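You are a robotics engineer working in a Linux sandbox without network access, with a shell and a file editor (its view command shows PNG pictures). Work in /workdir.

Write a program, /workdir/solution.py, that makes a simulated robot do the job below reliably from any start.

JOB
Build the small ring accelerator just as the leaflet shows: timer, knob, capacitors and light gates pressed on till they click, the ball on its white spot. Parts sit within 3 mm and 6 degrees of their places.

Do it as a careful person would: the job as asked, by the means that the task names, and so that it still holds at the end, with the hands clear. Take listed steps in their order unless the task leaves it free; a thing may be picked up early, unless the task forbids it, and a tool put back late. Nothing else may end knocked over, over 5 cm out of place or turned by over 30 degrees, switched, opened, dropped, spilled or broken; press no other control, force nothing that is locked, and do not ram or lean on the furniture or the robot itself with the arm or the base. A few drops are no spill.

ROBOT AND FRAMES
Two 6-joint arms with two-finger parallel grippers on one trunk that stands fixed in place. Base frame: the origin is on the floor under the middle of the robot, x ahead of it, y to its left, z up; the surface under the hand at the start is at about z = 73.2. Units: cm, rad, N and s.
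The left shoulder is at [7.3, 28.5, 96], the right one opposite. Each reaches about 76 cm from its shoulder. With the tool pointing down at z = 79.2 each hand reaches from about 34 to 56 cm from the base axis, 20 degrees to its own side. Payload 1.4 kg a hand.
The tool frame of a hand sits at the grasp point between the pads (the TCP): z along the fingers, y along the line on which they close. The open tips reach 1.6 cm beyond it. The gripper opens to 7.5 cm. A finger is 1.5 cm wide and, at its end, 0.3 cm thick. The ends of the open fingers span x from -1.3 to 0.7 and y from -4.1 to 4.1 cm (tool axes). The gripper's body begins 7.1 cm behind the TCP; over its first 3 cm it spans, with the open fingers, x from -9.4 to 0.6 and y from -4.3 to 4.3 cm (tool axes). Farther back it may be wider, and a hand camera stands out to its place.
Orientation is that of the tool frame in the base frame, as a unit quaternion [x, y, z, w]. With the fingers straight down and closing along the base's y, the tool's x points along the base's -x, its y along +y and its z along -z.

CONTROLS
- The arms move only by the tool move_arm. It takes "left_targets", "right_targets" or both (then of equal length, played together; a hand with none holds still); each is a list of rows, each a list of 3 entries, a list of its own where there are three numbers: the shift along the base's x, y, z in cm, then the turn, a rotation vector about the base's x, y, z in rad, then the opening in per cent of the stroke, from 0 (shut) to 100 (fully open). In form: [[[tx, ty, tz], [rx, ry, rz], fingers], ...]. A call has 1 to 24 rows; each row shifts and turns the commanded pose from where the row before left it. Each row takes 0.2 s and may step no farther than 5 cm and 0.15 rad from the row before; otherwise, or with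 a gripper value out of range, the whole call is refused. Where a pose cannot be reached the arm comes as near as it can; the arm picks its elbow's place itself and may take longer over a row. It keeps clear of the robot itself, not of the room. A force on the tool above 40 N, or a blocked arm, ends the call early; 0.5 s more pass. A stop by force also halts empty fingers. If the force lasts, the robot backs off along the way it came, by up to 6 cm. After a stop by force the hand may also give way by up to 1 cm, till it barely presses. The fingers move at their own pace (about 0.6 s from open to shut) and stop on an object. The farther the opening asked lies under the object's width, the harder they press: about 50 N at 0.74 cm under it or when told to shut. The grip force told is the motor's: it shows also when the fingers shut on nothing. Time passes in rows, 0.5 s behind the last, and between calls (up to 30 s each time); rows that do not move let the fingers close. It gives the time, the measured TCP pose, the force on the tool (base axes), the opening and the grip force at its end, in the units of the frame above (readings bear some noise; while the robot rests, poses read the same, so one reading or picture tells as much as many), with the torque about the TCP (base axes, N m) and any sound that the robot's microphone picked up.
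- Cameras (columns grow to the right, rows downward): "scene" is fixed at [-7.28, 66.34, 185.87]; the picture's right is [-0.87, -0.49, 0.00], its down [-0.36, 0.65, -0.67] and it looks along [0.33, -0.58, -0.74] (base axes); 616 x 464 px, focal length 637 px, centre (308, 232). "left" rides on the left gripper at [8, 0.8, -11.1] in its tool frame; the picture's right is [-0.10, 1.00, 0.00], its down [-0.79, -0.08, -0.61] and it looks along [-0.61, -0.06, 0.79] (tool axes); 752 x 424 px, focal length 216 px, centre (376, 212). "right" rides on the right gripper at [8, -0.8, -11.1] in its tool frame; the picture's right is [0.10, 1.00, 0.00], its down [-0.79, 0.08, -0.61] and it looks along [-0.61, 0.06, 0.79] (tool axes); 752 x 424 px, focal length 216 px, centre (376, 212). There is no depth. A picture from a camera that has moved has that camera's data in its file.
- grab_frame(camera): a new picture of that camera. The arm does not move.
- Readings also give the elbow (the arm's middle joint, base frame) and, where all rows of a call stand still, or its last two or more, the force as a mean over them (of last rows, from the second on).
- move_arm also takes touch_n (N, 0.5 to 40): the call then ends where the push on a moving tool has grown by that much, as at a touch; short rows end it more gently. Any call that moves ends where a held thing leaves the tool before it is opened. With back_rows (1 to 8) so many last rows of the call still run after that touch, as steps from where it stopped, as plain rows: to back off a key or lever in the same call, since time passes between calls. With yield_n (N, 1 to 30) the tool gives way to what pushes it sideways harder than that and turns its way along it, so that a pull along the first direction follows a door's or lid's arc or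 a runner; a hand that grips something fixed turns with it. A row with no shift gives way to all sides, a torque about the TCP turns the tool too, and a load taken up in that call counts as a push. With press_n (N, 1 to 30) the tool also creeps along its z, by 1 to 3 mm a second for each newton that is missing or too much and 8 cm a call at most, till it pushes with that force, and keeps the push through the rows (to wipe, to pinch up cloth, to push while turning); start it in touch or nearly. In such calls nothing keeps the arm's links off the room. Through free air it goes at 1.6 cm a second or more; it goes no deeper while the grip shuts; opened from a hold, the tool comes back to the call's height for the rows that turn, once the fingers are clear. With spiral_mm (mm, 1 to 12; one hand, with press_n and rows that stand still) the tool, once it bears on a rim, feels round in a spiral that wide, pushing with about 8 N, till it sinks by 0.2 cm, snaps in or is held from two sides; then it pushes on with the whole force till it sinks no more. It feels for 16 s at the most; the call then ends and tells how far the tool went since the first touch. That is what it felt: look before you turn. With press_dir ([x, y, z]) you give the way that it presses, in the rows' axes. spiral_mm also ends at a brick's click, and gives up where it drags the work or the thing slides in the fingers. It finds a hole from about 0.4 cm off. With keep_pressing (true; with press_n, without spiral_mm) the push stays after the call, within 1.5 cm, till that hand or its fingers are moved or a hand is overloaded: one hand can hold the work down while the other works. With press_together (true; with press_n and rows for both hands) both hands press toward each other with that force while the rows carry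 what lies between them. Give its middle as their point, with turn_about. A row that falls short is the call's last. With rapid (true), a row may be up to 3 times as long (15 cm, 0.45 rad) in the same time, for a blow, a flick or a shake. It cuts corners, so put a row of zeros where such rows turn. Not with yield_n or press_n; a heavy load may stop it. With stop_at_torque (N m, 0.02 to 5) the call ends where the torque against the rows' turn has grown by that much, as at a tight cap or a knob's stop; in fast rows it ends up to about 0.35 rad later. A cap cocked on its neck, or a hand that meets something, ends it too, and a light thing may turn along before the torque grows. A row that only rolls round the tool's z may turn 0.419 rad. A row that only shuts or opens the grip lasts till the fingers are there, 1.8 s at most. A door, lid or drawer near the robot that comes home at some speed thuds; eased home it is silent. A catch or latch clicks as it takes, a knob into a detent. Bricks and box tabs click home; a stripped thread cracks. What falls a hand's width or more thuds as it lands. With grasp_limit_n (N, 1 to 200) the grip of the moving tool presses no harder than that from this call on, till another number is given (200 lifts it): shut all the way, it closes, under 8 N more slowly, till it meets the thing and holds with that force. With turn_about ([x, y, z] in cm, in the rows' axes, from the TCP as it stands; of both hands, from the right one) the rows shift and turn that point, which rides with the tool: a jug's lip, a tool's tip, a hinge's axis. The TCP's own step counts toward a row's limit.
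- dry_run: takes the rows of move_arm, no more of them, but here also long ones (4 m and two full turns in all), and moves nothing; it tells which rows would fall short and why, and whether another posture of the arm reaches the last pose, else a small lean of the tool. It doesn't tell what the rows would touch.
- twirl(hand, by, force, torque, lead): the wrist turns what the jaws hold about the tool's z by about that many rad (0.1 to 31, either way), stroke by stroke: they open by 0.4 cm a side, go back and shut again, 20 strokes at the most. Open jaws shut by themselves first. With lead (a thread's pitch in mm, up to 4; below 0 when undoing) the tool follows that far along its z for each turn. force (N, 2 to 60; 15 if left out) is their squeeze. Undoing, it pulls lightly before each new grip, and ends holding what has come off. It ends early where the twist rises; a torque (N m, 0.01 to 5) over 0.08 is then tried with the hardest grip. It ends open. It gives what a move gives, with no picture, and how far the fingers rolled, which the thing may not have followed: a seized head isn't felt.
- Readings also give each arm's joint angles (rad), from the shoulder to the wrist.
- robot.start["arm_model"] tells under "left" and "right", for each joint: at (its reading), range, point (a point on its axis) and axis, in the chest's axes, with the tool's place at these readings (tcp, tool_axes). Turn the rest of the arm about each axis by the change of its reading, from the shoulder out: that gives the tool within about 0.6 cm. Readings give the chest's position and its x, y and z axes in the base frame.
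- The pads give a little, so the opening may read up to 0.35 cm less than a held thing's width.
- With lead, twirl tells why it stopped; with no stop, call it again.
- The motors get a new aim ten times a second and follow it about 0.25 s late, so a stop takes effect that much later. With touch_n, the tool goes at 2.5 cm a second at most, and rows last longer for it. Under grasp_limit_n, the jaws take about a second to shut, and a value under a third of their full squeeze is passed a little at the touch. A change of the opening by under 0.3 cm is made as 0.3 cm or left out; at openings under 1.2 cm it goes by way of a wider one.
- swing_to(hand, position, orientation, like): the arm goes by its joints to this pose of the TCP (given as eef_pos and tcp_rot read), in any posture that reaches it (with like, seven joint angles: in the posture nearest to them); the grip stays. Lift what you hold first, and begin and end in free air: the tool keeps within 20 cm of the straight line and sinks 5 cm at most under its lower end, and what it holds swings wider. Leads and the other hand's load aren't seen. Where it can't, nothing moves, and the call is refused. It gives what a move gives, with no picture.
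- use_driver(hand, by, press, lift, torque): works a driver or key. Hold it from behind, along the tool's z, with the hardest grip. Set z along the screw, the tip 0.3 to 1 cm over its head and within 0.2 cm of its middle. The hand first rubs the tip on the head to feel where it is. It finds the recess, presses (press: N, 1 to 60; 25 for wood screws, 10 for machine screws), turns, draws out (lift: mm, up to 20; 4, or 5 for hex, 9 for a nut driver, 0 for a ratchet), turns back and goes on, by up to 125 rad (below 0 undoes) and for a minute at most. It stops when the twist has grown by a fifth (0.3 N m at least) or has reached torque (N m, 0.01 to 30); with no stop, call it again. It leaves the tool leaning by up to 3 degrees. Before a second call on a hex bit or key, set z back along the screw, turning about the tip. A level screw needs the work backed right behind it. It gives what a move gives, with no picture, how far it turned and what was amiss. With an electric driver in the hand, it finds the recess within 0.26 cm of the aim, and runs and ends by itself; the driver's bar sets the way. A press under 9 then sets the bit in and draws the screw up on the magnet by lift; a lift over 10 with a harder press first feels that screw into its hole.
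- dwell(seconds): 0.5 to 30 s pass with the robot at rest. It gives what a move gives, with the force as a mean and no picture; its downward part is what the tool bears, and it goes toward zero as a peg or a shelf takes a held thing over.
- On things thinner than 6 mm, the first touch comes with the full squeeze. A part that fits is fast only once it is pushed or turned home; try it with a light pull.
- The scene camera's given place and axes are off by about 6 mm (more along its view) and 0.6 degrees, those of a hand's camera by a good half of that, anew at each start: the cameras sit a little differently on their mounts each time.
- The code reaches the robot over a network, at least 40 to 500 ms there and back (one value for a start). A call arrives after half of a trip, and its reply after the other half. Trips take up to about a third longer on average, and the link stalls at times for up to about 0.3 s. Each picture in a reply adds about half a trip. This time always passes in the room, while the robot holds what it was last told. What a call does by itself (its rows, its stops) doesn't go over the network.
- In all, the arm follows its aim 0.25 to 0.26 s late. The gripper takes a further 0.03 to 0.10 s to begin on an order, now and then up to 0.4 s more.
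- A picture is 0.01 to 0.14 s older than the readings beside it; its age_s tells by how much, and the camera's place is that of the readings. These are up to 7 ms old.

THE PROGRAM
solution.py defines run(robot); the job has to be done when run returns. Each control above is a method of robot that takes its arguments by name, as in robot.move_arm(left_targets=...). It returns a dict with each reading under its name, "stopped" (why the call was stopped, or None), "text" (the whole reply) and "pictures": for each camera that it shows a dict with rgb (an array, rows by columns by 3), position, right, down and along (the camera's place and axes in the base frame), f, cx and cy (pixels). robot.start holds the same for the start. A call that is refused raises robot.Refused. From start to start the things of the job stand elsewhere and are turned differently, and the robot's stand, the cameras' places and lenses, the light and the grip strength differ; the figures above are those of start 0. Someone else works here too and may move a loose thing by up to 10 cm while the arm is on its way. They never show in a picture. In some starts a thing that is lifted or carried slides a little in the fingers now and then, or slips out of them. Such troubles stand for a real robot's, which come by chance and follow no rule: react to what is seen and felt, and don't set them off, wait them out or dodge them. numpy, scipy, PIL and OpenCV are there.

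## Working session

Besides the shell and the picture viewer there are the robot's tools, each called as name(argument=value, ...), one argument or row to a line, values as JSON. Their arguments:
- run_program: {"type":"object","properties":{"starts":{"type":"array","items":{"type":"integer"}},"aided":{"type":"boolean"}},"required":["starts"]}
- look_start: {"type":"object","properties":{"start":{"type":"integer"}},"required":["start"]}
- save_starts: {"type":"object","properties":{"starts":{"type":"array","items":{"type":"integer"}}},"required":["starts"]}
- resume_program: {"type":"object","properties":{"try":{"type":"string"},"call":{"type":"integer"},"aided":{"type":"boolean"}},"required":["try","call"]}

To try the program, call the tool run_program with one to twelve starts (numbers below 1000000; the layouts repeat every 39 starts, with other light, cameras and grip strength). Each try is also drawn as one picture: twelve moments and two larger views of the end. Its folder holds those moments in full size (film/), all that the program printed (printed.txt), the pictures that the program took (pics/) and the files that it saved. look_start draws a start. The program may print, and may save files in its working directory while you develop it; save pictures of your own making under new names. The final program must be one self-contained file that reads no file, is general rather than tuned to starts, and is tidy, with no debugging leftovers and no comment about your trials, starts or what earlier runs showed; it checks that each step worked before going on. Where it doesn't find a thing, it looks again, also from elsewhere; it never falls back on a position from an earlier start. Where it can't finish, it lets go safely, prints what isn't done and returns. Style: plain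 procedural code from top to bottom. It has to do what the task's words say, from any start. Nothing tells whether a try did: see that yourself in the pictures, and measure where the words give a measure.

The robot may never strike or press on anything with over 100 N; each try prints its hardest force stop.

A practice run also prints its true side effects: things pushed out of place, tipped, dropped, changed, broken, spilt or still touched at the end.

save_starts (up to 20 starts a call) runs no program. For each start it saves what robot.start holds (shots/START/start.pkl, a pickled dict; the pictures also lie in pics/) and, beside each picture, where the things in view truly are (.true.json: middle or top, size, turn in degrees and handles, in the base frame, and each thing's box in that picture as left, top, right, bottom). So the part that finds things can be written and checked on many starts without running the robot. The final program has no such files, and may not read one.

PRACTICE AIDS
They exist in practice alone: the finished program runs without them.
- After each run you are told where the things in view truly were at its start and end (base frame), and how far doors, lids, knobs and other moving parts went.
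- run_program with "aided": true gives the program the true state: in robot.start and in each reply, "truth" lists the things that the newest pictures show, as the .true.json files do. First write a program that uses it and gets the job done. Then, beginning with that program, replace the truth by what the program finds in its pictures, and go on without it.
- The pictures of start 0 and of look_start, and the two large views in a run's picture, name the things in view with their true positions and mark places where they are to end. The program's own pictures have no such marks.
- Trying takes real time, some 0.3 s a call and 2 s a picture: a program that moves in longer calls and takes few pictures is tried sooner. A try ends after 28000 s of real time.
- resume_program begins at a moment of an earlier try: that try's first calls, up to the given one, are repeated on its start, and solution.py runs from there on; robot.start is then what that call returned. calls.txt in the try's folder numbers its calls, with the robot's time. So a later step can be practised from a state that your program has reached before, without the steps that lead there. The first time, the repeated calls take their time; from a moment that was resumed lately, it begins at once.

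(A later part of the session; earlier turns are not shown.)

```bash
cd /workdir && cat src/7_act.py
```

```text
# ---------------------------------------------------------------- keeping track of the parts

BY_SIZE = [BLUE_COIL, ORANGE_COIL, TIMER, CAPACITOR, CURVE, CLIP, DISC, GATE, KNOB, BALL]


def gather(views):
    for view, part in itertools.product(views, lost_parts()):
        if part.kind is BALL and BALL.name in world.upset and not loose(ORANGE_COIL):
            search_track(view, part)
    for kind in BY_SIZE:
        collect(views, kind)
    for part, view in itertools.product(world.parts, views):
        if part.kind is CAPACITOR and part.pose is not None and part.top_known < 1:
            note_print(view, part)


def seek(kinds, spots):
    """Looks at one spot after another, each from its direction, while parts of these kinds are lost."""
    for x, y, direction in spots:
        if not any(part.kind in kinds for part in lost_parts()):
            return
        with suppress(Trouble):
            gather([look_at(np.array([x, y, MAT_TOP + 1]), 22, direction)])


def seek_nearby():
    """Looks for parts that have just been lost, round where they were last."""
    for part in lost_parts():
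        if part.last is not None:
            seek([part.kind], [(*part.last[:2], direction) for direction in ((0, 0, -1), (0, 0.6, -1), (0, -0.6, -1))])
            part.last = None


def seek_everywhere(kinds):
    front, back, right, left = world.mat
    ys = sorted(np.linspace(right + 10, left - 6, 6), key=lambda y: -y if kinds[0] in (CURVE, CLIP) else y)
    seek(kinds, [(x, y, direction) for direction in ((0.2, 0, -1), (0.3, 0.6, -1), (0.3, -0.6, -1))
                 for side in (ys[:3], ys[3:]) for x in (back + 3, front + 7, (front + back) / 2) for y in side])


def survey():
    """Finds the board, calibrates both arms on it, and finds the mat, the fixtures and the parts."""
    find_board()
    views = []
    for arm in world.arms[::-1]:
        views += calibrate(arm, 7)
    x, y, _ = world.state[BOARD.slot]
    for arm in world.arms:
        for ahead, aside in ((-7, 26), (13, 26), (13, 44), (-7, 44)):
            with suppress(Trouble):
                views.insert(0, look_at(np.array([x + ahead, y - arm.side * aside, MAT_TOP]), 26, arms=[arm]))
                track_board(views[0])
    for view in views:
        view.pose = camera_at(view.arm, view.q)
    world.mat = find_mat(views)
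    world.leaflet, world.spools = find_fixtures(views)
    world.fixed = fixed_relief()
    world.parts = [Record(kind=kind, pose=None, last=None, place=None, blame=0, stops=0, failures=0, misses=0,
                          doubted=[], vain_pushes=[]) for kind in BY_SIZE for _ in kind.places or [None]]
    gather(views)
    for kinds in ([CURVE, CLIP], [kind for kind in STEPS if kind not in (CURVE, CLIP)]):
        seek_everywhere(kinds)


def laid_down(kind, T):
    """The resting pose nearest to T."""
    rests = [rest @ twin for rest in kind.rests for twin in kind.twins if twin[2, 2] > 0.999]
    rest = max(rests, key=lambda rest: rest[2, :3] @ T[2, :3])
    R, (x, y, _) = T @ inverse(rest), middle_of(kind, T)
    return shift(x, y, ground_height(x, y)) @ turn("z", np.arctan2(R[1, 0] - R[0, 1], R[0, 0] + R[1, 1])) @ rest


def lose(part, T):
    part.last, part.pose = middle_of(part.kind, T), None


def recheck(view, part, thorough):
    """Fits a loose part afresh near where it was; if thorough, in whichever way it may lie there."""
    kind, back = part.kind, inverse(view.pose)
    middle = middle_of(kind, back @ part.pose)
    evidence, screens = setting(view, part, back @ part.pose)
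    T, reach = laid_down(kind, part.pose), int(view.focal / middle[2]) + 1
    starts = [slid(view, kind, T, likeness(view, kind, back @ T, evidence, reach)[1]), part.pose]
    fit = max((fit_resting(view, kind, start, evidence, screens) for start in starts[:1 + thorough]), key=lambda f: f.merit)
    if thorough:
        pixel = project(view, middle_of(kind, back @ fit.pose) if fit.match > 0.7 else middle)
        other = search_part(view, kind, evidence, pixel, reach, screens, fit.match < 0.62 or kind.name in world.upset)
        if other and other.merit > fit.merit + 0.02:
            return other
    return fit


def update(part, fit):
    """Takes over a new fit, keeping what is known of a capacitor's top."""
    along = part.pose[:3, 2] @ fit.pose[:3, 2]
    part.pose, part.doubt = fit.pose, fit.doubt
    if part.kind is CAPACITOR and along < -0.8:
        swap_ends(part)
    elif along < 0.8:
        part.top_known = 0.0
    if overturned(part):
        world.upset.add(part.kind.name)


def in_track(part):
    return part.kind is BALL and part.pose[2, 3] > BOARD_TOP + 2


def review(view, target):
    """Brings the target and its neighbours up to date; those that are not there count as lost."""
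    if in_track(target) and search_track(view, target) is not None:
        return
    track_mat(view, screens_of(view, surroundings(view)))
    centre = middle_of(target.kind, target.pose)
    near = [part for part in world.parts if part.pose is not None and norm(middle_of(part.kind, part.pose) - centre) < 16]
    for part in sorted(near, key=lambda part: part is target):
        if part is target or shows(view, middle_of(part.kind, part.pose)):
            fit = recheck(view, part, part is target)
            note("  recheck", part.kind.name, part is target, fit.match, fit.score, stride(part.pose, fit.pose) * [10, 10, 10, 57, 57, 57])
            if part is target: show("hover", view, part.kind.shape, Record(pose=inverse(view.pose) @ fit.pose, score=fit.match))
            least = max((0.5 if fit.score > 0.6 else 0.58) - 0.03 * part.failures, 0.43) if part is target else 0.72
            if fit.match > least and fit.score > 0.42:
                update(part, fit)
                if part.kind is KNOB and fit.match > 0.75 and fit.score > 0.5:
                    part.misses = 0
            elif part is target or fit.match < 0.2:
                lose(part, part.pose)
    gather([view])


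def find_top(part):
    """Looks at the ends of a capacitor till it is clear which one bears the print."""
    for side in (1, -1, 1, -1):
        if part.pose is not None and part.top_known < 0.3:
            review(look_at(middle_of(part.kind, part.pose), 17, side * part.pose[:3, 2] + [0, 0, -0.9]), part)


# ---------------------------------------------------------------- taking and setting down

def holds(arm, width):
    return abs(arm.opening - width + 0.1) < 0.55


def height_over(arm, T):
    return tool_now(arm)[2, 3] - T[2, 3]


def above(arm, T, height):
    """The pose so far above T, or as far as the arm can go."""
    poses = shift(z=height * np.array([1, 0.75, 0.5, 0.35])) @ T
    return poses[(slack(joints_for(arm, poses)) > 0.02).argmax()]


def approach(move):
    """Looks at the part from above its grasp, and makes sure that the planned move still suits."""
    arm, part, before = move.arm, move.part, move.part.pose
    withdraw(arm)
    arm.grip = min(move.width + move.play, STROKE)
    travel(arm, above(arm, part.pose @ move.grasp @ move.skew, 5))
    review(snap(arm), part)
    if part.pose is None:
        raise Trouble("the part is not where it was")
    twin = min(part.kind.twins, key=lambda twin: norm(gap(before, part.pose @ twin)[3:]))
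    part.pose, part.doubt = part.pose @ twin, restated(part.doubt, inverse(twin))
    T = part.pose @ move.grasp @ move.skew
    room = headroom(widened(relief(part), 0.2), carry(T, hand_cloud(arm, arm.grip)))
    if norm(gap(before, part.pose) * [1, 1, 1, 6, 6, 6]) > 2 or room < 0.02 or slack(joints_for(arm, T)) < -0.05:
        raise Trouble("the grasp does not suit the part as it lies")


def look_between(arm, part):
    """Brings the part's pose up to date by a picture from its grasp, and gives the covariance."""
    view = snap(arm)
    seen = inverse(view.pose) @ part.pose
    fit = refit(view, part, seen, part.doubt + spread(0.05, 0.3 * DEG), resting_doubt(part.kind, part.pose, 0.4), [seen])
    show("grasp", view, part.kind.shape, fit)
    if fit.match < 0.35 and fit.score < 0.4 or fit.score < 0.2:
        if part.failures < 3:
            raise Trouble("the part does not show between the fingers")
        # Other parts may hide it from so low down; then it is left to the fingers to tell.
        return part.doubt + spread(0.15, 2 * DEG)
    part.pose = view.pose @ fit.pose
    return fit.doubt


def straddle(arm, part, grasp):
    """Brings the open fingers from above to the grasp, and gives the covariance of the part's pose."""
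    T = part.pose @ grasp
    if lower(arm, T, 0, 0.8):
        ease(arm, arm.free_lag)
        if height_over(arm, T) > 0.35:
            raise Trouble("the fingers have met something")
    settle(arm, T, 2, 0.2, 2)
    doubt = look_between(arm, part)
    settle(arm, part.pose @ grasp, 2, 0.24, 4, 0.9)
    if part.kind is BALL:
        # In the track, the tips reach the ball's middle only when they touch the walls.
        lower(arm, part.pose @ grasp, -0.7, 0.3)
        ease(arm, arm.free_lag)
    return doubt


def straddle_ball(arm, ball, grasp):
    """Sets the fingertips down on either side of the ball, and gives the covariance of its pose.

    A picture hardly tells how far off the ball lies; the height at which the tips meet the ground does.
    """
    sight_line, errors = (ball.pose - camera_at(arm, arm.q))[:3, 3], []
    for depth in (0.33, 0.28, 0.22, 0.15):
        T = ball.pose @ pose((0, 0, 0), grasp[:3, :3]) @ shift(-0.05, 0, 0.4 - FINGER_TIP)
        if not lower(arm, T, 0.6, 0.8):
            settle(arm, shift(z=height_over(arm, T)) @ T, 1, 0.15, 3)
            lower(arm, T, -1.6, 0.3)
        ease(arm, arm.free_lag)
        hand = hand_cloud(arm, arm.opening)
        error = min(z - ground_height(x, y) for x, y, z in carry(tool_now(arm), hand[hand[:, 2] > 1]))
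        if abs(error) < 0.7:
            errors.append(error)
        height = ground_height(*ball.pose[:2, 3]) + BALL_RADIUS + np.mean(errors or [0])
        ball.pose = shift(*sight_line * (height - ball.pose[2, 3]) / sight_line[2]) @ ball.pose
        doubt = look_between(arm, ball)
        x, y, z = (inverse(tool_now(arm)) @ ball.pose)[:3, 3]
        note("SLID touch", error, x, y, FINGER_TIP - z, arm.force)
        if abs(x + 0.15) < 0.8 - depth and abs(y) < 0.35 and z < FINGER_TIP - depth:
            return doubt
        rise(arm, 0.7)
    raise Trouble("the fingertips do not get round the ball")


def take(move):
    """Grips the part and notes how it sits in the hand."""
    arm, part, grasp = move.arm, move.part, move.grasp @ move.skew
    T = part.pose @ grasp
    settle(arm, shift(z=height_over(arm, T)) @ T, 2, 0.4, 2)
    doubt = (straddle_ball if part.kind is BALL and not in_track(part) else straddle)(arm, part, grasp)
    set_grip(arm, 0, grasp_limit_n=part.kind.squeeze)
    note("  shut", arm.opening, world.reply[arm.name + "_finger_force"], gap(grasp, inverse(part.pose) @ tool_now(arm)) * [10, 10, 10, 57, 57, 57])
    if not holds(arm, move.width):
        set_grip(arm, move.width + move.play)
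        raise Trouble("the fingers have not shut on the part")
    # The pads centre the part between them and turn it to lie flat on them.
    offset = gap(move.grasp, inverse(part.pose) @ tool_now(arm)) * [1, 0, 1, 0, 1, 0]
    arm.in_hand = arm.usual_hold = inverse(move.grasp @ nudge(offset))
    seating = spread((0.04, 0.06, 0.04), np.array([1.2, 1.2, 2.2]) * DEG) * (1 + 30 * (move.play > PLAY["take"]))
    arm.hold_doubt = doubt + restated(seating, move.grasp @ shift(z=1))
    arm.load, arm.width, arm.origin, part.pose = part, move.width, part.pose, None


def leave_shelf(arm):
    """Brings a part that has lain under the robot's shelf out from there."""
    x, y, _ = carry(tool_now(arm) @ arm.in_hand, arm.load.kind.shape.points).T
    depth = SHELF_EDGE + 2 - x[abs(y) < SHELF_HALF + 2].min(initial=np.inf)
    if depth > 0:
        T = shift(z=3.8) @ tool_now(arm)
        glide(arm, T)
        glide(arm, shift(x=depth) @ T)


def swung_fit(view, fit):
    """A clearly better fit of the part in the hand, swung far round between the pads, if there is one."""
    arm, kind = view.arm, view.arm.load.kind
    pads = inverse(calibration(arm)[1]) @ shift(z=0.8)
    evidence, screens = setting(view, arm.load, fit.pose, 0.5)
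    poses = [pads @ shift(x, 0, z) @ turn("y", angle * DEG) @ shift(z=-0.8) @ arm.usual_hold
             for angle in range(-90, 91, 15) for x in (-0.7, 0, 0.7) for z in (-0.7, 0, 0.7)]
    for T in sorted(poses, key=lambda T: -likeness(view, kind, T, evidence, 3)[0])[:6]:
        doubt = restated(spread((0.4, 0.04, 0.4), np.array([1.5, 10, 1.5]) * DEG), inverse(T) @ pads)
        other = fit_part(view, kind, T, doubt, evidence, screens)
        if other.match > 0.6 and other.merit > fit.merit + (0 if fit.match > 0.6 else 0.25):
            fit, other.shifted = other, True
    return fit


def study_load(view):
    """Fits the part in the hand, allowing for it having slid the way its weight pulls, now or when it was lifted."""
    arm, hold = view.arm, view.arm.usual_hold
    if not holds(arm, arm.width):
        raise Trouble("the part has left the fingers")
    mount, pads = calibration(arm)[1], shift(z=1)
    downs = np.c_[[-arm.origin[2, :3], -(tool_now(arm) @ hold)[2, :3]], np.zeros((2, 3))]
    tight = arm.hold_doubt + 0.1 ** 2 * downs.T @ downs
    swing = restated(spread((0.1, 0.04, 0.1), np.array([1.5, 6, 1.5]) * DEG), inverse(hold) @ pads)
    wide = arm.hold_doubt + 0.4 ** 2 * downs.T @ downs + swing
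    starts = [inverse(mount) @ pads @ turn("y", angle * DEG) @ inverse(pads) @ hold @ nudge(slide * downs.mean(0))
              for angle in (0, -9, 9) for slide in (0, 0.3, 0.6)]
    fit = refit(view, arm.load, starts[0], tight, wide, starts)
    if fit.match < 0.5 and arm.load.kind is not BALL:
        fit = swung_fit(view, fit)
    show("hand", view, arm.load.kind.shape, fit)
    arm.in_hand = mount @ fit.pose
    if fit.shifted:
        note("  SLID", gap(hold, arm.in_hand) * [10, 10, 10, 57, 57, 57])
        arm.usual_hold, arm.hold_doubt = arm.in_hand, 2 * fit.doubt


def tool_for(arm, end):
    """The tool pose that brings the part in the hand to a pose close by."""
    T = end @ inverse(arm.in_hand)
    if norm(gap(tool_now(arm), T)[3:]) > 20 * DEG:
        raise Trouble("the part has turned in the fingers")
    return T


def let_go(arm):
    """Opens the fingers as wide as there is room for, and draws them up."""
    part, T, heights = arm.load, tool_now(arm), widened(relief(), 0.2)
    plays = [play for play in (1.8, 1.3, 0.9) if headroom(heights, carry(T, hand_cloud(arm, arm.width + play))) > 0]
    set_grip(arm, arm.width + max(plays, default=PLAY["place"]))
    part.pose, arm.load = T @ arm.in_hand, None
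    withdraw(arm, 4)


def set_down(arm, end):
    """Sets the part in the hand down on the table."""
    part = arm.load
    travel(arm, above(arm, end @ inverse(arm.in_hand), 2.5))
    view = snap(arm)
    track_mat(view, screens_of(view, surroundings(view)))
    study_load(view)
    T = tool_for(arm, end)
    if headroom(relief(), carry(T, hand_cloud(arm, arm.opening))) < -0.35:
        raise Trouble("the hand would come down before the part")
    if not lower(arm, T, 0.6, 0.8):
        settle(arm, shift(z=0.6) @ T, 5, 0.25, 3)
        lower(arm, T, -0.8, 0.3, 0.15)
    ease(arm, arm.free_lag)
    note("  set down", stride(tool_now(arm), T) * [10, 10, 10, 57, 57, 57])
    if tool_now(arm)[2, 3] > T[2, 3] + 0.95:
        raise Trouble("something lies under the part")
    let_go(arm)
    part.pose = laid_down(part.kind, part.pose)
    part.stops += 1


def push(part):
    """Pushes a part that no grasp suits a little way along the table with the tips of the shut fingers."""
    kind, middle = part.kind, middle_of(part.kind, part.pose)
    plan = None if kind is BALL else plan_push(part)
    if plan is None:
        review(look_at(middle, 17), part)
        raise Trouble("no grasp suits the part")
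    arm, T, way = plan
    note("MOVE drag", kind.name, arm.name, middle, way, T[:3, 2], T[:3, 0], carry(T, [(0, 0, FINGER_TIP)])[0] - middle)
    withdraw(arm)
    set_grip(arm, 0)
    travel(arm, above(arm, T, 3))
    review(snap(arm), part)
    if part.pose is None or norm(middle_of(kind, part.pose) - middle) > 1.5:
        return
    T = shift(*middle_of(kind, part.pose) - middle) @ T
    settle(arm, shift(z=height_over(arm, T)) @ T, 1, 0.2, 3)
    on_top = carry(T, [(0, 0, FINGER_TIP)])[0, 2] > middle[2]
    lower(arm, T, -0.7 if on_top else -0.3, 0.5)
    T, first = pose(np.r_[T[:2, 3], tool_now(arm)[2, 3]], T[:3, :3]), lag(arm)
    for share in np.linspace(0.25, 1, 4):
        if glide(arm, shift(*share * way) @ T) or norm((lag(arm) - first)[:3]) > 2.5:
            break
        note("  dragged", stride(T, tool_now(arm)) * [10, 10, 10, 57, 57, 57], arm.force)
    ease(arm, arm.free_lag)
    part.pose = shift(*0.5 * (tool_now(arm) - T)[:2, 3]) @ part.pose
    withdraw(arm, 3)
    review(look_at(middle_of(kind, part.pose), 17), part)
    stayed = part.pose is not None and norm(middle_of(kind, part.pose) - middle) < 1.2
    part.vain_pushes = part.vain_pushes + [way] if stayed else []


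def recover(arm):
    """After trouble, leaves the hand empty and clear of the work."""
    wait(0.5)
    part = arm.load
    for choose in (stop_for_load, lambda arm: arm.origin):
        try:
            if arm.load is not None and holds(arm, arm.width):
                set_down(arm, choose(arm))
        except Trouble as trouble:
            note("TROUBLE in recovery", trouble)
    if arm.load is not None:
        T = tool_now(arm)
        if holds(arm, arm.width):
            glide(arm, shift(z=MAT_TOP - T[2, 3]) @ T, touch_n=8)
            set_grip(arm, arm.width + PLAY["take"])
        world.upset.add(part.kind.name)
        lose(part, T @ arm.in_hand)
        arm.load = None
    if not arm.parked:
        withdraw(arm)


# ---------------------------------------------------------------- building

def board_in(view):
    """The board's pose as this view shows it."""
    screens = screens_of(view, surroundings(view, built=False))[2:]
    fit = track_board(view, screens)
    if fit is None:
        unsettle(BOARD, 0.4, 1.5 * DEG)
        fit = track_board(view, screens) or search_board(view)
    if fit is None:
        world.board_lost = True
        raise Trouble("the board is not where it was")
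    return view.pose @ fit.pose


def sight(move):
    """The tool pose that puts the part in the hand on its place, by a picture of both."""
    view = snap(move.arm)
    study_load(view)
    return tool_for(move.arm, board_in(view) @ move.place @ move.twin)


def learn_from_touch(arm, T):
    """Corrects the hold and the tool's goal by the height at which the part has met a rim.

    A picture is least sure along its line of sight, so that is where the error is put.
    """
    error = min(height_over(arm, T) - arm.load.kind.rims, key=abs)
    if not 0.07 < abs(error) < 0.45:
        return T
    sight_line = arm.in_hand[:3, 3] - calibration(arm)[1][:3, 3]
    change = shift(*sight_line * (error - 0.07 * np.sign(error)) / max(-T[2, :3] @ sight_line, 5))
    arm.in_hand, arm.usual_hold = change @ arm.in_hand, change @ arm.usual_hold
    return T @ inverse(change)


def feel_in(arm, T, floor, depth):
    """Circles about the goal, ever wider, with the command so far below the tool, till the part has sunk to a height."""
    radius, goal = 0.35, T
    for _ in range(12):
        height = height_over(arm, T)
        if world.clicked or height < floor or radius > 0.85:
            return
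        step = stride(tool_now(arm), goal).clip(-0.3, 0.3)
        step[2] = arm.free_lag[2] - depth - lag(arm)[2]
        circle(arm, step, radius)
        note("   circled", radius, stride(tool_now(arm), T) * [10, 10, 10, 57, 57, 57], "lag", (lag(arm) - arm.free_lag)[:3] * 10, arm.force)
        radius += 0.12
        if height - height_over(arm, T) > 0.15:
            radius, goal = 0.3, pose(tool_now(arm)[:3, 3], T[:3, :3])


def press_home(arm, T, force):
    """Pushes ever harder, keeping the tool upright, till the part clicks."""
    while not world.clicked and arm.force[2] < force and arm.free_lag[2] - lag(arm)[2] < 7 and height_over(arm, T) > -0.7:
        note("   press", stride(tool_now(arm), T) * [10, 10, 10, 57, 57, 57], "lag", (lag(arm) - arm.free_lag)[:3] * 10, arm.force)
        if send(arm, [stride(tool_now(arm), pose(tool_now(arm)[:3, 3] - [0, 0, 0.7], T[:3, :3])), np.zeros(6)]):
            break
    note("   pressed", world.clicked, stride(tool_now(arm), T) * [10, 10, 10, 57, 57, 57], arm.force)


def draw_out(arm, T, height):
    """Lifts a part that has not gone home, shaking it loose if it jams; tells whether it has come free."""
    for radius in (0.3, 0.5, 0.5):
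        if not rise(arm, max(height - height_over(arm, T), 0.3)):
            return True
        circle(arm, np.array([0, 0, 0.9, 0, 0, 0]), radius)
        ease(arm, arm.free_lag)
    return False


def insert(move):
    """Brings the part in the hand onto its place, and gives the tool's goal; the part is still held afterwards."""
    arm, kind = move.arm, move.part.kind
    size, hover, seated = 0.8 * kind.radius, kind.engage + kind.drop + 0.35, kind.drop + 0.3
    aside = shift(*move.end[:3, 0] * kind.berth)
    travel(arm, above(arm, move.end @ move.twin @ inverse(arm.in_hand), hover + 1.2))
    T = sight(move)
    settle(arm, aside @ shift(z=hover + 0.9) @ T, size, 0.25, 3)
    free = True
    for attempt, force in enumerate((26, 29, 32, 35)):
        if free and not lower(arm, aside @ T, hover + 0.2, 0.5):
            T = sight(move)
            settle(arm, aside @ shift(z=hover) @ T, size, 0.07, 6)
            if not (kind.berth and lower(arm, aside @ T, kind.engage - 0.5, 0.3)):
                lower(arm, T, -0.6, 0.3, min(kind.engage, PIN_HEIGHT) - 0.4)
        note("  held at", stride(tool_now(arm), T) * [10, 10, 10, 57, 57, 57], world.clicked)
        if not world.clicked and seated < height_over(arm, T) < hover + 0.1:
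            T = learn_from_touch(arm, T)
            # A capacitor needs a push from its socket's rim on, so a light touch does not find the socket.
            if kind is not CAPACITOR:
                feel_in(arm, T, seated, 0.35)
            elif attempt:
                feel_in(arm, T, 0.45, 1.3)
            note("  felt", stride(tool_now(arm), T) * [10, 10, 10, 57, 57, 57], world.clicked, arm.force)
        if kind.clicks and height_over(arm, T) < (hover + 0.1 if kind is CAPACITOR else max(seated, kind.engage - 0.45)):
            press_home(arm, T, force)
        sunk = height_over(arm, T) < max(seated, 0.6)
        ease(arm, arm.free_lag)
        if world.clicked if kind.clicks else sunk:
            return T
        T = sight(move)
        note("  stuck", stride(tool_now(arm), T) * [10, 10, 10, 57, 57, 57])
        free = draw_out(arm, T, hover + 0.7)
    if free:
        raise Trouble("the part does not go onto its place")


def cage_ball(arm, T):
    """Lets the ball drop into the track between the barely opened fingers, which then nudge it to the middle."""
    settle(arm, shift(z=height_over(arm, T)) @ T, 0.5, 0.07, 6)
    for play in (0.3, -0.04, 0.3):
        set_grip(arm, arm.width + play)
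        wait(0.8)
        note("  nudged", arm.opening, world.reply[arm.name + "_finger_force"])
    note("  caged", arm.opening, stride(tool_now(arm), T) * [10, 10, 10, 57, 57, 57])


def assign(part, place):
    """Counts a part as built in on a place or, without one, as loose."""
    part.pose, part.place = None, place
    built = [(other.kind.shape, other.place) for other in world.parts if other.place is not None]
    world.built = joined([(BARE_BOARD, shift())] + built)


def check_seat(view, part):
    """A part that the view does not show on its place is loose again, where it lies."""
    T = inverse(view.pose) @ board_in(view) @ part.place
    fit = refit(view, part, T, spread(0.05, 0.7 * DEG), spread(0.5, 8 * DEG), [T, T @ shift(z=0.6)])
    show("seat", view, part.kind.shape, fit)
    note("  seat", fit.match, fit.score, gap(T, fit.pose) * [10, 10, 10, 57, 57, 57])
    if fit.match < 0.4 or norm(gap(T, fit.pose) * [1, 1, 1, 3, 3, 1]) > 0.35:
        assign(part, None)
        part.pose, part.doubt = view.pose @ fit.pose, fit.doubt
        raise Trouble("the part does not sit on its place")


def check_ball(view, ball):
    """The ball is loose again unless it shows on its spot, in this view or else in one from the side."""
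    spot = ball.place
    assign(ball, None)
    lose(ball, board_pose() @ spot)
    for side in (0, 1, -1):
        found = search_track(look_at(ball.last, 17, 0.6 * side * board_pose()[:3, 1] - [0, 0, 1]) if side else view, ball)
        if found is not None and norm((found - spot)[:2, 3]) < 0.21:
            return assign(ball, spot)
        if found is not None and side:
            break
    world.upset.add(BALL.name)
    raise Trouble("the ball does not lie on its spot")


def build_in(move):
    """Puts the part in the hand on its place. A click vouches for it; all others are looked at."""
    world.clicked = False
    try:
        T = insert(move)
        if move.part.kind is BALL:
            cage_ball(move.arm, T)
    except Trouble:
        if not (move.part.kind.clicks and world.clicked):
            raise
    let_go(move.arm)
    assign(move.part, move.place)
    if move.part.kind is BALL:
        check_ball(snap(move.arm), move.part)
    elif not (move.part.kind.clicks and world.clicked):
        check_seat(snap(move.arm), move.part)


def perform(move):
    part = move.part
    note("MOVE", part.kind.name, move.arm.name, middle_of(part.kind, part.pose), move.width, move.play, "to", move.end[:3, 3], move.place is not None, move.cost, (part.pose @ move.grasp)[:3, 2])
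    part.blame = part.blame + part.failures * blame_for(move)
    approach(move)
    take(move)
    part.misses = 0
    leave_shelf(move.arm)
    if move.place is None:
        set_down(move.arm, move.end @ move.twin)
    else:
        build_in(move)
    part.blame = 0


def advance(part):
    """One move toward building a part in."""
    if part.kind.colour == "pale" and part.misses > 2:
        # Much else is pale, so what cannot be gripped may not be the part at all.
        lose(part, part.pose)
        part.misses, part.doubted = 0, part.doubted + [part.last]
        return
    part.failures += 1
    part.misses += 1
    if part.kind is CAPACITOR:
        find_top(part)
    if part.pose is None:
        return
    move = plan_move(part, free_places(part.kind))
    if move is None:
        other = in_the_way(part)
        move = other and plan_move(other, [])
    if move is None or move.play > PLAY["take"] and part.failures % 4 == 3:
        push(part)
    else:
        perform(move)
    part.failures -= 1


def loose(kind):
    return [part for part in world.parts if part.kind is kind and part.place is None]


def build(kind):
    """Builds in all parts of a kind, taking each up afresh after trouble."""
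    for _ in range(16 + 8 * len(kind.places)):
        if not loose(kind):
            return
        try:
            if world.board_lost:
                find_board()
            seek_nearby()
            found = [part for part in loose(kind) if part.pose is not None]
            if found:
                advance(min(found, key=lambda part: (part.failures, -part.stops, norm(part.pose[:2, 3] - board_pose()[:2, 3]))))
            else:
                seek_everywhere([kind])
                for part in loose(kind):
                    if part.pose is None:
                        world.upset.add(kind.name)
                        part.doubted = []
        except Trouble as trouble:
            note("TROUBLE", trouble)
            for arm in world.arms:
                recover(arm)
        if checkpoint(kind): return
```

```bash
cd /workdir && cat src/5_move.py
```

```text
# ---------------------------------------------------------------- clearance
# A relief is a height map of all that the arms must keep above.

GRAIN = 0.2
RELIEF_CORNER, RELIEF_SIZE = np.array([-10.0, -115.0]), (550, 1050)
RELIEF_X, RELIEF_Y = np.meshgrid(*[c + GRAIN * (np.arange(n) + 0.5) for c, n in zip(RELIEF_CORNER, RELIEF_SIZE)], indexing="ij")
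DOWN = turn("y", PI)
SHELF_EDGE, SHELF_HALF = 16.5, 45.5
ROBOT_BODY = np.select([np.hypot(RELIEF_X - 6, abs(RELIEF_Y) - 30) < 7.5, (RELIEF_X < SHELF_EDGE) & (abs(RELIEF_Y) < SHELF_HALF)],
                       [101, 86.4]).astype(np.float32)


def fixed_relief(ball=None):
    """The table, the robot's own body, and the leaflet and spools or, till they are found, the room where they may be."""
    x, y = RELIEF_X, RELIEF_Y
    if world.mat is None:
        heights = np.where(x > 52, np.minimum(80 + 2.1 * (x - 52), 103), 80)
    else:
        heights = np.where(on_mat(x, y), MAT_TOP, MAT_TOP - MAT_THICKNESS)
        for spool in world.spools:
            heights = np.where(np.hypot(x - spool[0, 3], y - spool[1, 3]) < 10.3, MAT_TOP + 8, heights)
        back, along, _ = np.moveaxis(carry(inverse(world.leaflet), np.dstack([x, y, 0 * x])), -1, 0)
        if ball is not None:
            # A ball that has rolled against the leaflet shows how far off its foot is at least.
            back -= np.clip((inverse(world.leaflet) @ ball.pose)[0, 3] + 1.4, 0, 2)
        heights = np.where((back > -0.2) & (abs(along) < 21.8), np.minimum(MAT_TOP + 1.5 + 2.3 * back, 103), heights)
    return np.maximum(heights, ROBOT_BODY).astype(np.float32)


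def top_of(planes, x, y):
    """The height of a convex solid, given by its planes, over points of the table."""
    a, b, c, d = planes.T
    level = (0.03 - d - x[..., None] * a - y[..., None] * b) / np.where(abs(c) < 1e-6, 1e-6, c)
    top, bottom = np.where(c > -1e-6, level, 1e9).min(-1), np.where(c > -1e-6, -1e9, level).max(-1)
    return np.where(top >= bottom, top - 0.03, 0)


def heights_of(shape, T, x, y):
    back = inverse(T)
    return np.max([top_of(planes @ back, x, y) for planes in shape.planes], 0)


def raise_relief(heights, shape, T):
    back = inverse(T)
    for solid, planes in zip(shape.solids, shape.planes):
        cells = (carry(T, solid)[:, :2] - RELIEF_CORNER) / GRAIN
        area = tuple(slice(max(int(a), 0), max(int(b) + 1, 0)) for a, b in zip(cells.min(0), cells.max(0)))
        heights[area] = np.maximum(heights[area], top_of(planes @ back, RELIEF_X[area], RELIEF_Y[area]))


def relief(without=None):
    """The relief with the board and all parts that lie about, but for one."""
    heights = fixed_relief(without) if without and without.kind is BALL and without.pose is not None else world.fixed.copy()
    if world.board_known:
        raise_relief(heights, world.built, board_pose())
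    for part in world.parts:
        if part is not without and part.pose is not None:
            raise_relief(heights, part.kind.shape, part.pose)
    return heights


def widened(heights, margin):
    cells = round(margin / GRAIN)
    return grown(heights, cells) if cells < 5 else cv2.dilate(heights, np.ones((2 * cells - 1,) * 2))


def headroom(heights, points):
    """How far the lowest of each set of points stays above the relief."""
    i, j = (((points[..., k] - RELIEF_CORNER[k]) / GRAIN).clip(0, RELIEF_SIZE[k] - 1).astype(np.int32) for k in (0, 1))
    ground = np.take(heights.reshape(*heights.shape[:-2], -1), i * RELIEF_SIZE[1] + j, -1, mode="clip")
    return (points[..., 2] - ground).min(-1)


def ring_of(corners, spacing):
    """Points along a closed polygon."""
    corners = np.array(corners, float)
    return np.concatenate([np.linspace(a, b, int(norm(b - a) / spacing) + 1, endpoint=False)
                           for a, b in zip(corners, np.roll(corners, -1, 0))])


def finger_cloud():
    """Points round a finger, closest along its sloping far edge, which comes lowest when the hand leans."""
    def section(z):
        far = np.interp(-z, (-FINGER_TIP, 1.1, 3.9, 5.2), (-0.73, -2.6, -6.2, -9.6))
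        thickness = np.interp(-z, -FINGER_SECTIONS[:, 0], FINGER_SECTIONS[:, 2])
        return [(0.6, 0, z), (0.6, thickness, z), (far, min(thickness, 0.3 + thickness / 2), z), (far, 0, z)]

    rings = [ring_of(section(z), 0.45 + 0.2 * (FINGER_TIP - z))
             for z in (FINGER_TIP, 1.2, 0.8, 0.3, -0.3, -1.1, -2, -3, -3.9, -5.2, -6.2)]
    return np.concatenate(rings + [np.linspace(*section(z)[2:], 3) for z in (-0.7, -1.55, -2.5, -3.45, -4.2, -4.5, -4.85)])


FINGER_CLOUD = finger_cloud()
CUBE = np.array([v for v in itertools.product((-1, 0, 1), repeat=3) if any(v)], float)
PALM_CLOUD = np.concatenate([ring_of(rectangle(-9.5, 0.7, -4.5, 4.5, z), 2) for z in (-6.6, -10.4)]
                            + [cylinder(shift(-4.4, 0, -16), 3.8, 3)])


def hand_cloud(arm, opening):
    """Points on the fingers, the palm, the camera and its stalk, in the tool's frame."""
    finger = FINGER_CLOUD + [0, opening / 2, 0]
    camera = carry(arm.mount, 1.3 * CUBE - [0, 0, 0.5])
    return np.concatenate([finger, finger * [1, -1, 1], PALM_CLOUD, camera, np.linspace(camera.mean(0), (0, 0, -13), 5)])


def arm_cloud(arm, q):
    """Points round the wrist and the forearm."""
    elbow, pitch, yaw, _ = (frame[..., :3, 3] for frame in true_frames(arm, q))
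    bowl = 5 * unit(CUBE[CUBE[:, 2] <= 0])
    return np.concatenate([middle[..., None, :] + bowl for middle in (yaw, pitch, 0.6 * pitch + 0.4 * elbow)], -2)


def travel_room(arm, q, heights):
    """The headroom of the hand, its load and the wrist at these joint readings."""
    cloud = hand_cloud(arm, arm.opening)[::2]
    if arm.load is not None:
        cloud = np.r_[cloud, carry(arm.in_hand, arm.load.kind.shape.points[::4])]
    return np.minimum(headroom(heights, carry(tool_at(arm, q), cloud)), headroom(heights, arm_cloud(arm, q)))


# ---------------------------------------------------------------- moving

def read_arms(reply):
    world.reply = reply
    world.clicked |= any(line.startswith("heard") and ("snap" in line or "click" in line) for line in reply["text"].splitlines())
    for arm in world.arms:
        arm.q = np.delete(reply[arm.name + "_joint angles"], 2)
        arm.opening = max(reply[arm.name + "_opening"], 0.0)
        arm.force = np.array(reply[arm.name + "_ft_force"])


def tool_now(arm):
    return tool_at(arm, arm.q)


def stated_tool(arm, q):
    return arm.base @ link_frames(arm, q)[3]


def send(arm, steps, **options):
    """Plays steps of shift and turn; tells whether something stopped them."""
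    for first in range(0, len(steps), 24):
        rows = [[step[:3].tolist(), step[3:].tolist(), 100 * arm.grip / STROKE] for step in steps[first:first + 24]]
        read_arms(world.robot.move_arm(**{arm.name + "_targets": rows}, **options))
        for step in steps[first:first + 24]:
            arm.aim = moved(arm.aim, step)
        if world.reply["stopped"] or "out of reach" in world.reply["text"]:
            arm.aim = stated_tool(arm, arm.q)
            return True
    return False


def lag(arm):
    """How far the command lies ahead of the tool. The joints are soft, so this grows with any push."""
    return stride(stated_tool(arm, arm.q), arm.aim)


def ease(arm, free_lag):
    """Takes back what the command has gained since the tool last moved freely."""
    back = free_lag - lag(arm)
    n = int(max(norm(back[:3]) / 0.8, norm(back[3:]) / 0.05)) + 1
    send(arm, [back / n] * n)


def steps_through(arm, path, length=4.5):
    """The steps along a path of joint readings, each short enough for one row."""
    steps = []
    for a, b in zip(path, path[1:]):
        for n in itertools.count(1):
            poses = stated_tool(arm, np.linspace(a, b, n + 1))
            leg = np.array([stride(A, B) for A, B in zip(poses, poses[1:])])
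            if norm(leg[:, :3]).max() < length and norm(leg[:, 3:]).max() < 0.145:
                break
        steps += list(leg)
    return steps


def line_to(arm, q, T):
    """The joint readings along the straight line from q to a pose."""
    start = tool_at(arm, q)
    way = stride(start, T)
    n = int(norm(way[:3]) / 4.2) + 1
    return [q, *nearest_joints(arm, np.array([moved(start, way * k / n) for k in range(1, n + 1)]))]


def glide(arm, T, **options):
    """A straight move; tells whether something stopped it."""
    return send(arm, steps_through(arm, line_to(arm, arm.q, T)), **options)


def settle(arm, T, size, tolerance, tries, height_weight=0.3):
    """Corrects the command till friction no longer keeps a thing of this size from its pose, but does not force it there."""
    first = lag(arm)
    for _ in range(tries):
        way = stride(tool_now(arm), T)
        if norm(way * [1, 1, height_weight, size, size, size]) < tolerance:
            return
        note("   settle", stride(tool_now(arm), T) * [10, 10, 10, 57, 57, 57])
        glide(arm, T)
        if norm((lag(arm) - first)[:3]) > 1.6:
            note("   settle in contact", (lag(arm) - first)[:3])
            ease(arm, first)
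            return


def lower(arm, T, floor, step, steer_above=-9.0):
    """Lowers the tool along the vertical through T to a height above it; tells whether something held it first."""
    first = arm.free_lag = lag(arm)
    for _ in range(30):
        now = tool_now(arm)
        height = now[2, 3] - T[2, 3]
        if height < floor + 0.15:
            return False
        note("   lower", stride(now, T) * [10, 10, 10, 57, 57, 57], "lag", (lag(arm) - first)[:3] * 10, arm.force)
        if height > steer_above:
            drop = min(max(step, 0.6 * (height - floor) * (floor >= 0 and arm.q[2] > LEAST_ELBOW + 0.25)), height - floor)
            stopped = glide(arm, shift(z=height - drop) @ T, **({"touch_n": 10} if drop > 1.5 else {}))
        else:
            drop = 2 * step
            stopped = glide(arm, shift(z=-drop) @ now)
        if stopped:
            raise Trouble("the way down is stopped: " + str(world.reply["stopped"]))
        if now[2, 3] - tool_now(arm)[2, 3] > min(0.8 * drop, 1.5):
            arm.free_lag = lag(arm)
        if arm.free_lag[2] - lag(arm)[2] > (0.85 if arm.force[2] > 1.5 else 1.5) or first[2] - lag(arm)[2] > 2:
            break
    return True


def rise(arm, height):
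    """Goes straight up, in short steps at first; tells whether something held the tool back."""
    T, first = tool_now(arm), lag(arm)
    for z in [z for z in (0.5, 1.2) if z < height - 0.3] + [height]:
        glide(arm, shift(z=z) @ T)
        note("   rise", stride(tool_now(arm), T) * [10, 10, 10, 57, 57, 57], "lag", (lag(arm) - first)[:3] * 10, arm.force)
        if lag(arm)[2] - first[2] > 1.1:
            ease(arm, first)
            return True
    return False


def withdraw(arm, least=0.0):
    """Goes straight up till the fingers have room to open fully."""
    hands = np.concatenate([hand_cloud(arm, opening) for opening in np.linspace(arm.opening, STROKE, 3)])
    height = np.clip(0.9 - headroom(widened(relief(), 0.4), carry(tool_now(arm), hands)), least, 7)
    if height > 0.3 and rise(arm, height):
        set_grip(arm, arm.opening + 1.5)
        rise(arm, height)


def circle(arm, step, radius):
    """Leads the command along a spiral that closes in on where a step ends, rocking it about the vertical."""
    radii, angles = np.linspace(radius, 0.15, 22), np.linspace(0, 5 * PI, 22) + 20 * radius
    spiral = radii[:, None] * np.c_[np.cos(angles), np.sin(angles), np.zeros((22, 3)), 0.06 * np.sin(1.7 * angles)]
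    send(arm, np.diff([np.zeros(6), *(step + spiral), step], axis=0))


def set_grip(arm, opening, **options):
    arm.grip = float(np.clip(opening, 0, STROKE))
    send(arm, [np.zeros(6)], **options)


TUCKED = np.array([0.0, 1.55, 1.25, PI / 2, 0.0])
RISES = (0, 1.5, 3, 4.5, 6, 8, 12, 18, 25)


def ways_up(arm, T, heights):
    """The heights above a pose at which the arm is in free air, with its joint readings there."""
    q = nearest_joints(arm, shift(z=RISES) @ T)
    free = (travel_room(arm, q, heights) > 0.9) & (slack(q) > min(slack(q[0]), 0) - 0.1)
    return [(height, joints) for height, joints, usable in zip(RISES, q, free) if usable] or [(0, q[0])]


def route(arm, goal):
    """The lowest free way to a pose: straight up, over by the joints, and straight down."""
    start, bare = tool_now(arm), relief()
    for heights in (np.maximum(widened(bare, 1.4), MAT_TOP + 4), widened(bare, 0.4)):
        pairs = sorted(itertools.product(ways_up(arm, start, heights), ways_up(arm, goal, heights)), key=lambda p: p[0][0] + p[1][0])
        for tucked, ((first, a), (last, b)) in itertools.product((False, True), pairs):
            over = [a, np.r_[a[0], TUCKED], np.r_[b[0], TUCKED], b] if tucked else [a, b]
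            samples = np.concatenate([np.linspace(p, r, 3 + int(25 * abs(r - p).max()))[1:-1] for p, r in zip(over, over[1:])])
            high_ends = [q for q in (a, b) if tool_at(arm, q)[2, 3] > MAT_TOP + 9]
            if travel_room(arm, samples, heights).min() > min([0.8] + [travel_room(arm, q, heights) - 0.2 for q in high_ends]):
                up = line_to(arm, arm.q, shift(z=first) @ start) if first else []
                return [leg for leg in (up, over, line_to(arm, b, goal) if last else []) if leg]
    raise Trouble("no free way leads there")


def travel(arm, goal):
    """Takes the tool to a pose through free air, after parking the other arm."""
    if slack(joints_for(arm, goal)) < 0:
        raise Trouble("a pose lies out of reach")
    for other in world.arms:
        if other is not arm and not other.parked:
            park(other)
    drive(arm, goal)


def drive(arm, goal):
    arm.parked = False
    steps = []
    for leg in route(arm, goal):
        steps += steps_through(arm, leg) + [np.zeros(6)]
    if send(arm, steps) or norm(stride(tool_now(arm), goal)[:3]) > 2.5:
        raise Trouble("the arm has not arrived: " + str(world.reply["stopped"]))


def park(arm):
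    drive(arm, tool_at(arm, np.r_[-0.9, TUCKED]))
    arm.parked = True


# ---------------------------------------------------------------- looking

def wait(seconds):
    read_arms(world.robot.dwell(seconds=seconds))


def snap(arm):
    """A view from the hand's camera, taken when the arm has come to rest."""
    if arm.q[2] < LEAST_ELBOW + 0.08:
        wait(1)
    for _ in range(3):
        picture = world.robot.grab_frame(camera=arm.name)["pictures"][arm.name]
        view = make_view(arm, picture)
        if norm(stride(stated_tool(arm, arm.q) @ arm.stated_mount, camera_of(picture)) * [1, 1, 1, 20, 20, 20]) < 0.5:
            break
        note("  still moving")
        wait(1)
    return view


def viewpoints(arm, target, distance, direction=(0, 0, -1)):
    """Free tool poses that show the target beside the gripper, each with how poorly it does so."""
    yaw, pitch, aside, away = (grid.ravel() for grid in np.meshgrid(
        np.arange(-180, 180, 15) * DEG, np.arange(10, 125, 12) * DEG, (-0.45, 0, 0.45), distance * np.array([1, 1.25, 1.6, 2])))
    mount = calibration(arm)[1]
    tools = turn("z", yaw) @ turn("y", -pitch) @ DOWN
    rays = unit(np.einsum("nij,nj->ni", (tools @ mount)[:, :3, :3], np.c_[aside, np.full(len(yaw), -0.35), np.ones(len(yaw))]))
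    tools[:, :3, 3] = target - away[:, None] * rays - (tools @ mount)[:, :3, 3]
    q = joints_for(arm, tools)
    k = np.flatnonzero((slack(q) > 0.12) & (rays[:, 2] < -0.35))
    if len(k):
        clear = in_sight(target - away[k, None] * rays[k], target) | (world.mat is None)
        k = k[clear & (travel_room(arm, q[k], widened(relief(), 1.4)) > 2)]
    costs = away[k] / distance + 2.5 * (1 - rays[k] @ unit(np.array(direction, float))) + 0.3 * abs(aside[k])
    return tools[k], q[k], costs


def look_at(target, distance, direction=(0, 0, -1), arms=None):
    """A view of the target by whichever hand gives the best one."""
    choices = []
    for arm in arms or world.arms:
        tools, q, costs = viewpoints(arm, target, distance, direction)
        costs = costs + 0.04 * norm(q - arm.q) + 0.25 * abs(q[:, 5])
        choices += [(costs[k], arm, tools[k]) for k in np.argsort(costs)[:1]]
    if not choices:
        raise Trouble("no camera can be brought there")
    _, arm, T = min(choices, key=lambda choice: choice[0])
    travel(arm, T)
    return snap(arm)


def find_board():
    """Looks over the table from above till the board is found."""
    for x, y in itertools.product((36, 42, 30), (-18, -34, -2, 14)):
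        with suppress(Trouble):
            if search_board(look_at(np.array([x, y, BOARD_TOP]), 34, (0.2, 0, -1), [world.arms[y < 0]])):
                world.board_known, world.board_lost = True, False
                return
    raise Trouble("the board is not to be found")


def calibrate(arm, count):
    """Shows the board to one hand camera in postures that differ as much as they can."""
    tools, q, costs = viewpoints(arm, board_pose()[:3, 3], 24)
    good = costs < costs.min() + 0.75
    tools, q, views = tools[good], q[good], []
    used = [q[costs[good].argmin()]]
    for _ in range(count - 1):
        used.append(q[norm((q[:, None] - np.array(used)) * [2, 2, 2, 1, 1, 0.7]).min(1).argmax()])
    for goal in [tool_at(arm, joints) for joints in used[:1] + sorted(used[1:], key=lambda joints: joints[5])]:
        with suppress(Trouble):
            travel(arm, goal)
            view = snap(arm)
            if (views and track_board(view)) or search_board(view):
                views.append(view)
    if len(views) < 4:
        raise Trouble(f"the {arm.name} arm cannot be calibrated")
    return views


def set_up(robot):
    world.__dict__.clear()
    world.robot, world.parts, world.built, world.arms = robot, [], BARE_BOARD, []
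    world.mat, world.upset = None, set()
    world.board_known = world.board_lost = world.clicked = False
    world.fixed = fixed_relief()
    world.state = np.zeros(48)
    world.doubt = np.diag(np.r_[ERROR_SPREAD, ERROR_SPREAD, 1, 1, 1, 1, 1, DEG] ** 2)
    for k, (name, side) in enumerate((("left", -1), ("right", 1))):
        world.arms.append(Record(name=name, side=side, slot=np.arange(21) + 21 * k, base=shift(6, -30 * side, 96),
                                 grip=STROKE, load=None, balance=np.zeros(3, np.float32), parked=False))
    read_arms(robot.start)
    for arm in world.arms:
        picture = robot.start["pictures"][arm.name]
        arm.aim = stated_tool(arm, arm.q)
        arm.mount = arm.stated_mount = inverse(stated_tool(arm, arm.q)) @ camera_of(picture)
        find_camera_mount(arm, make_view(arm, picture))
```

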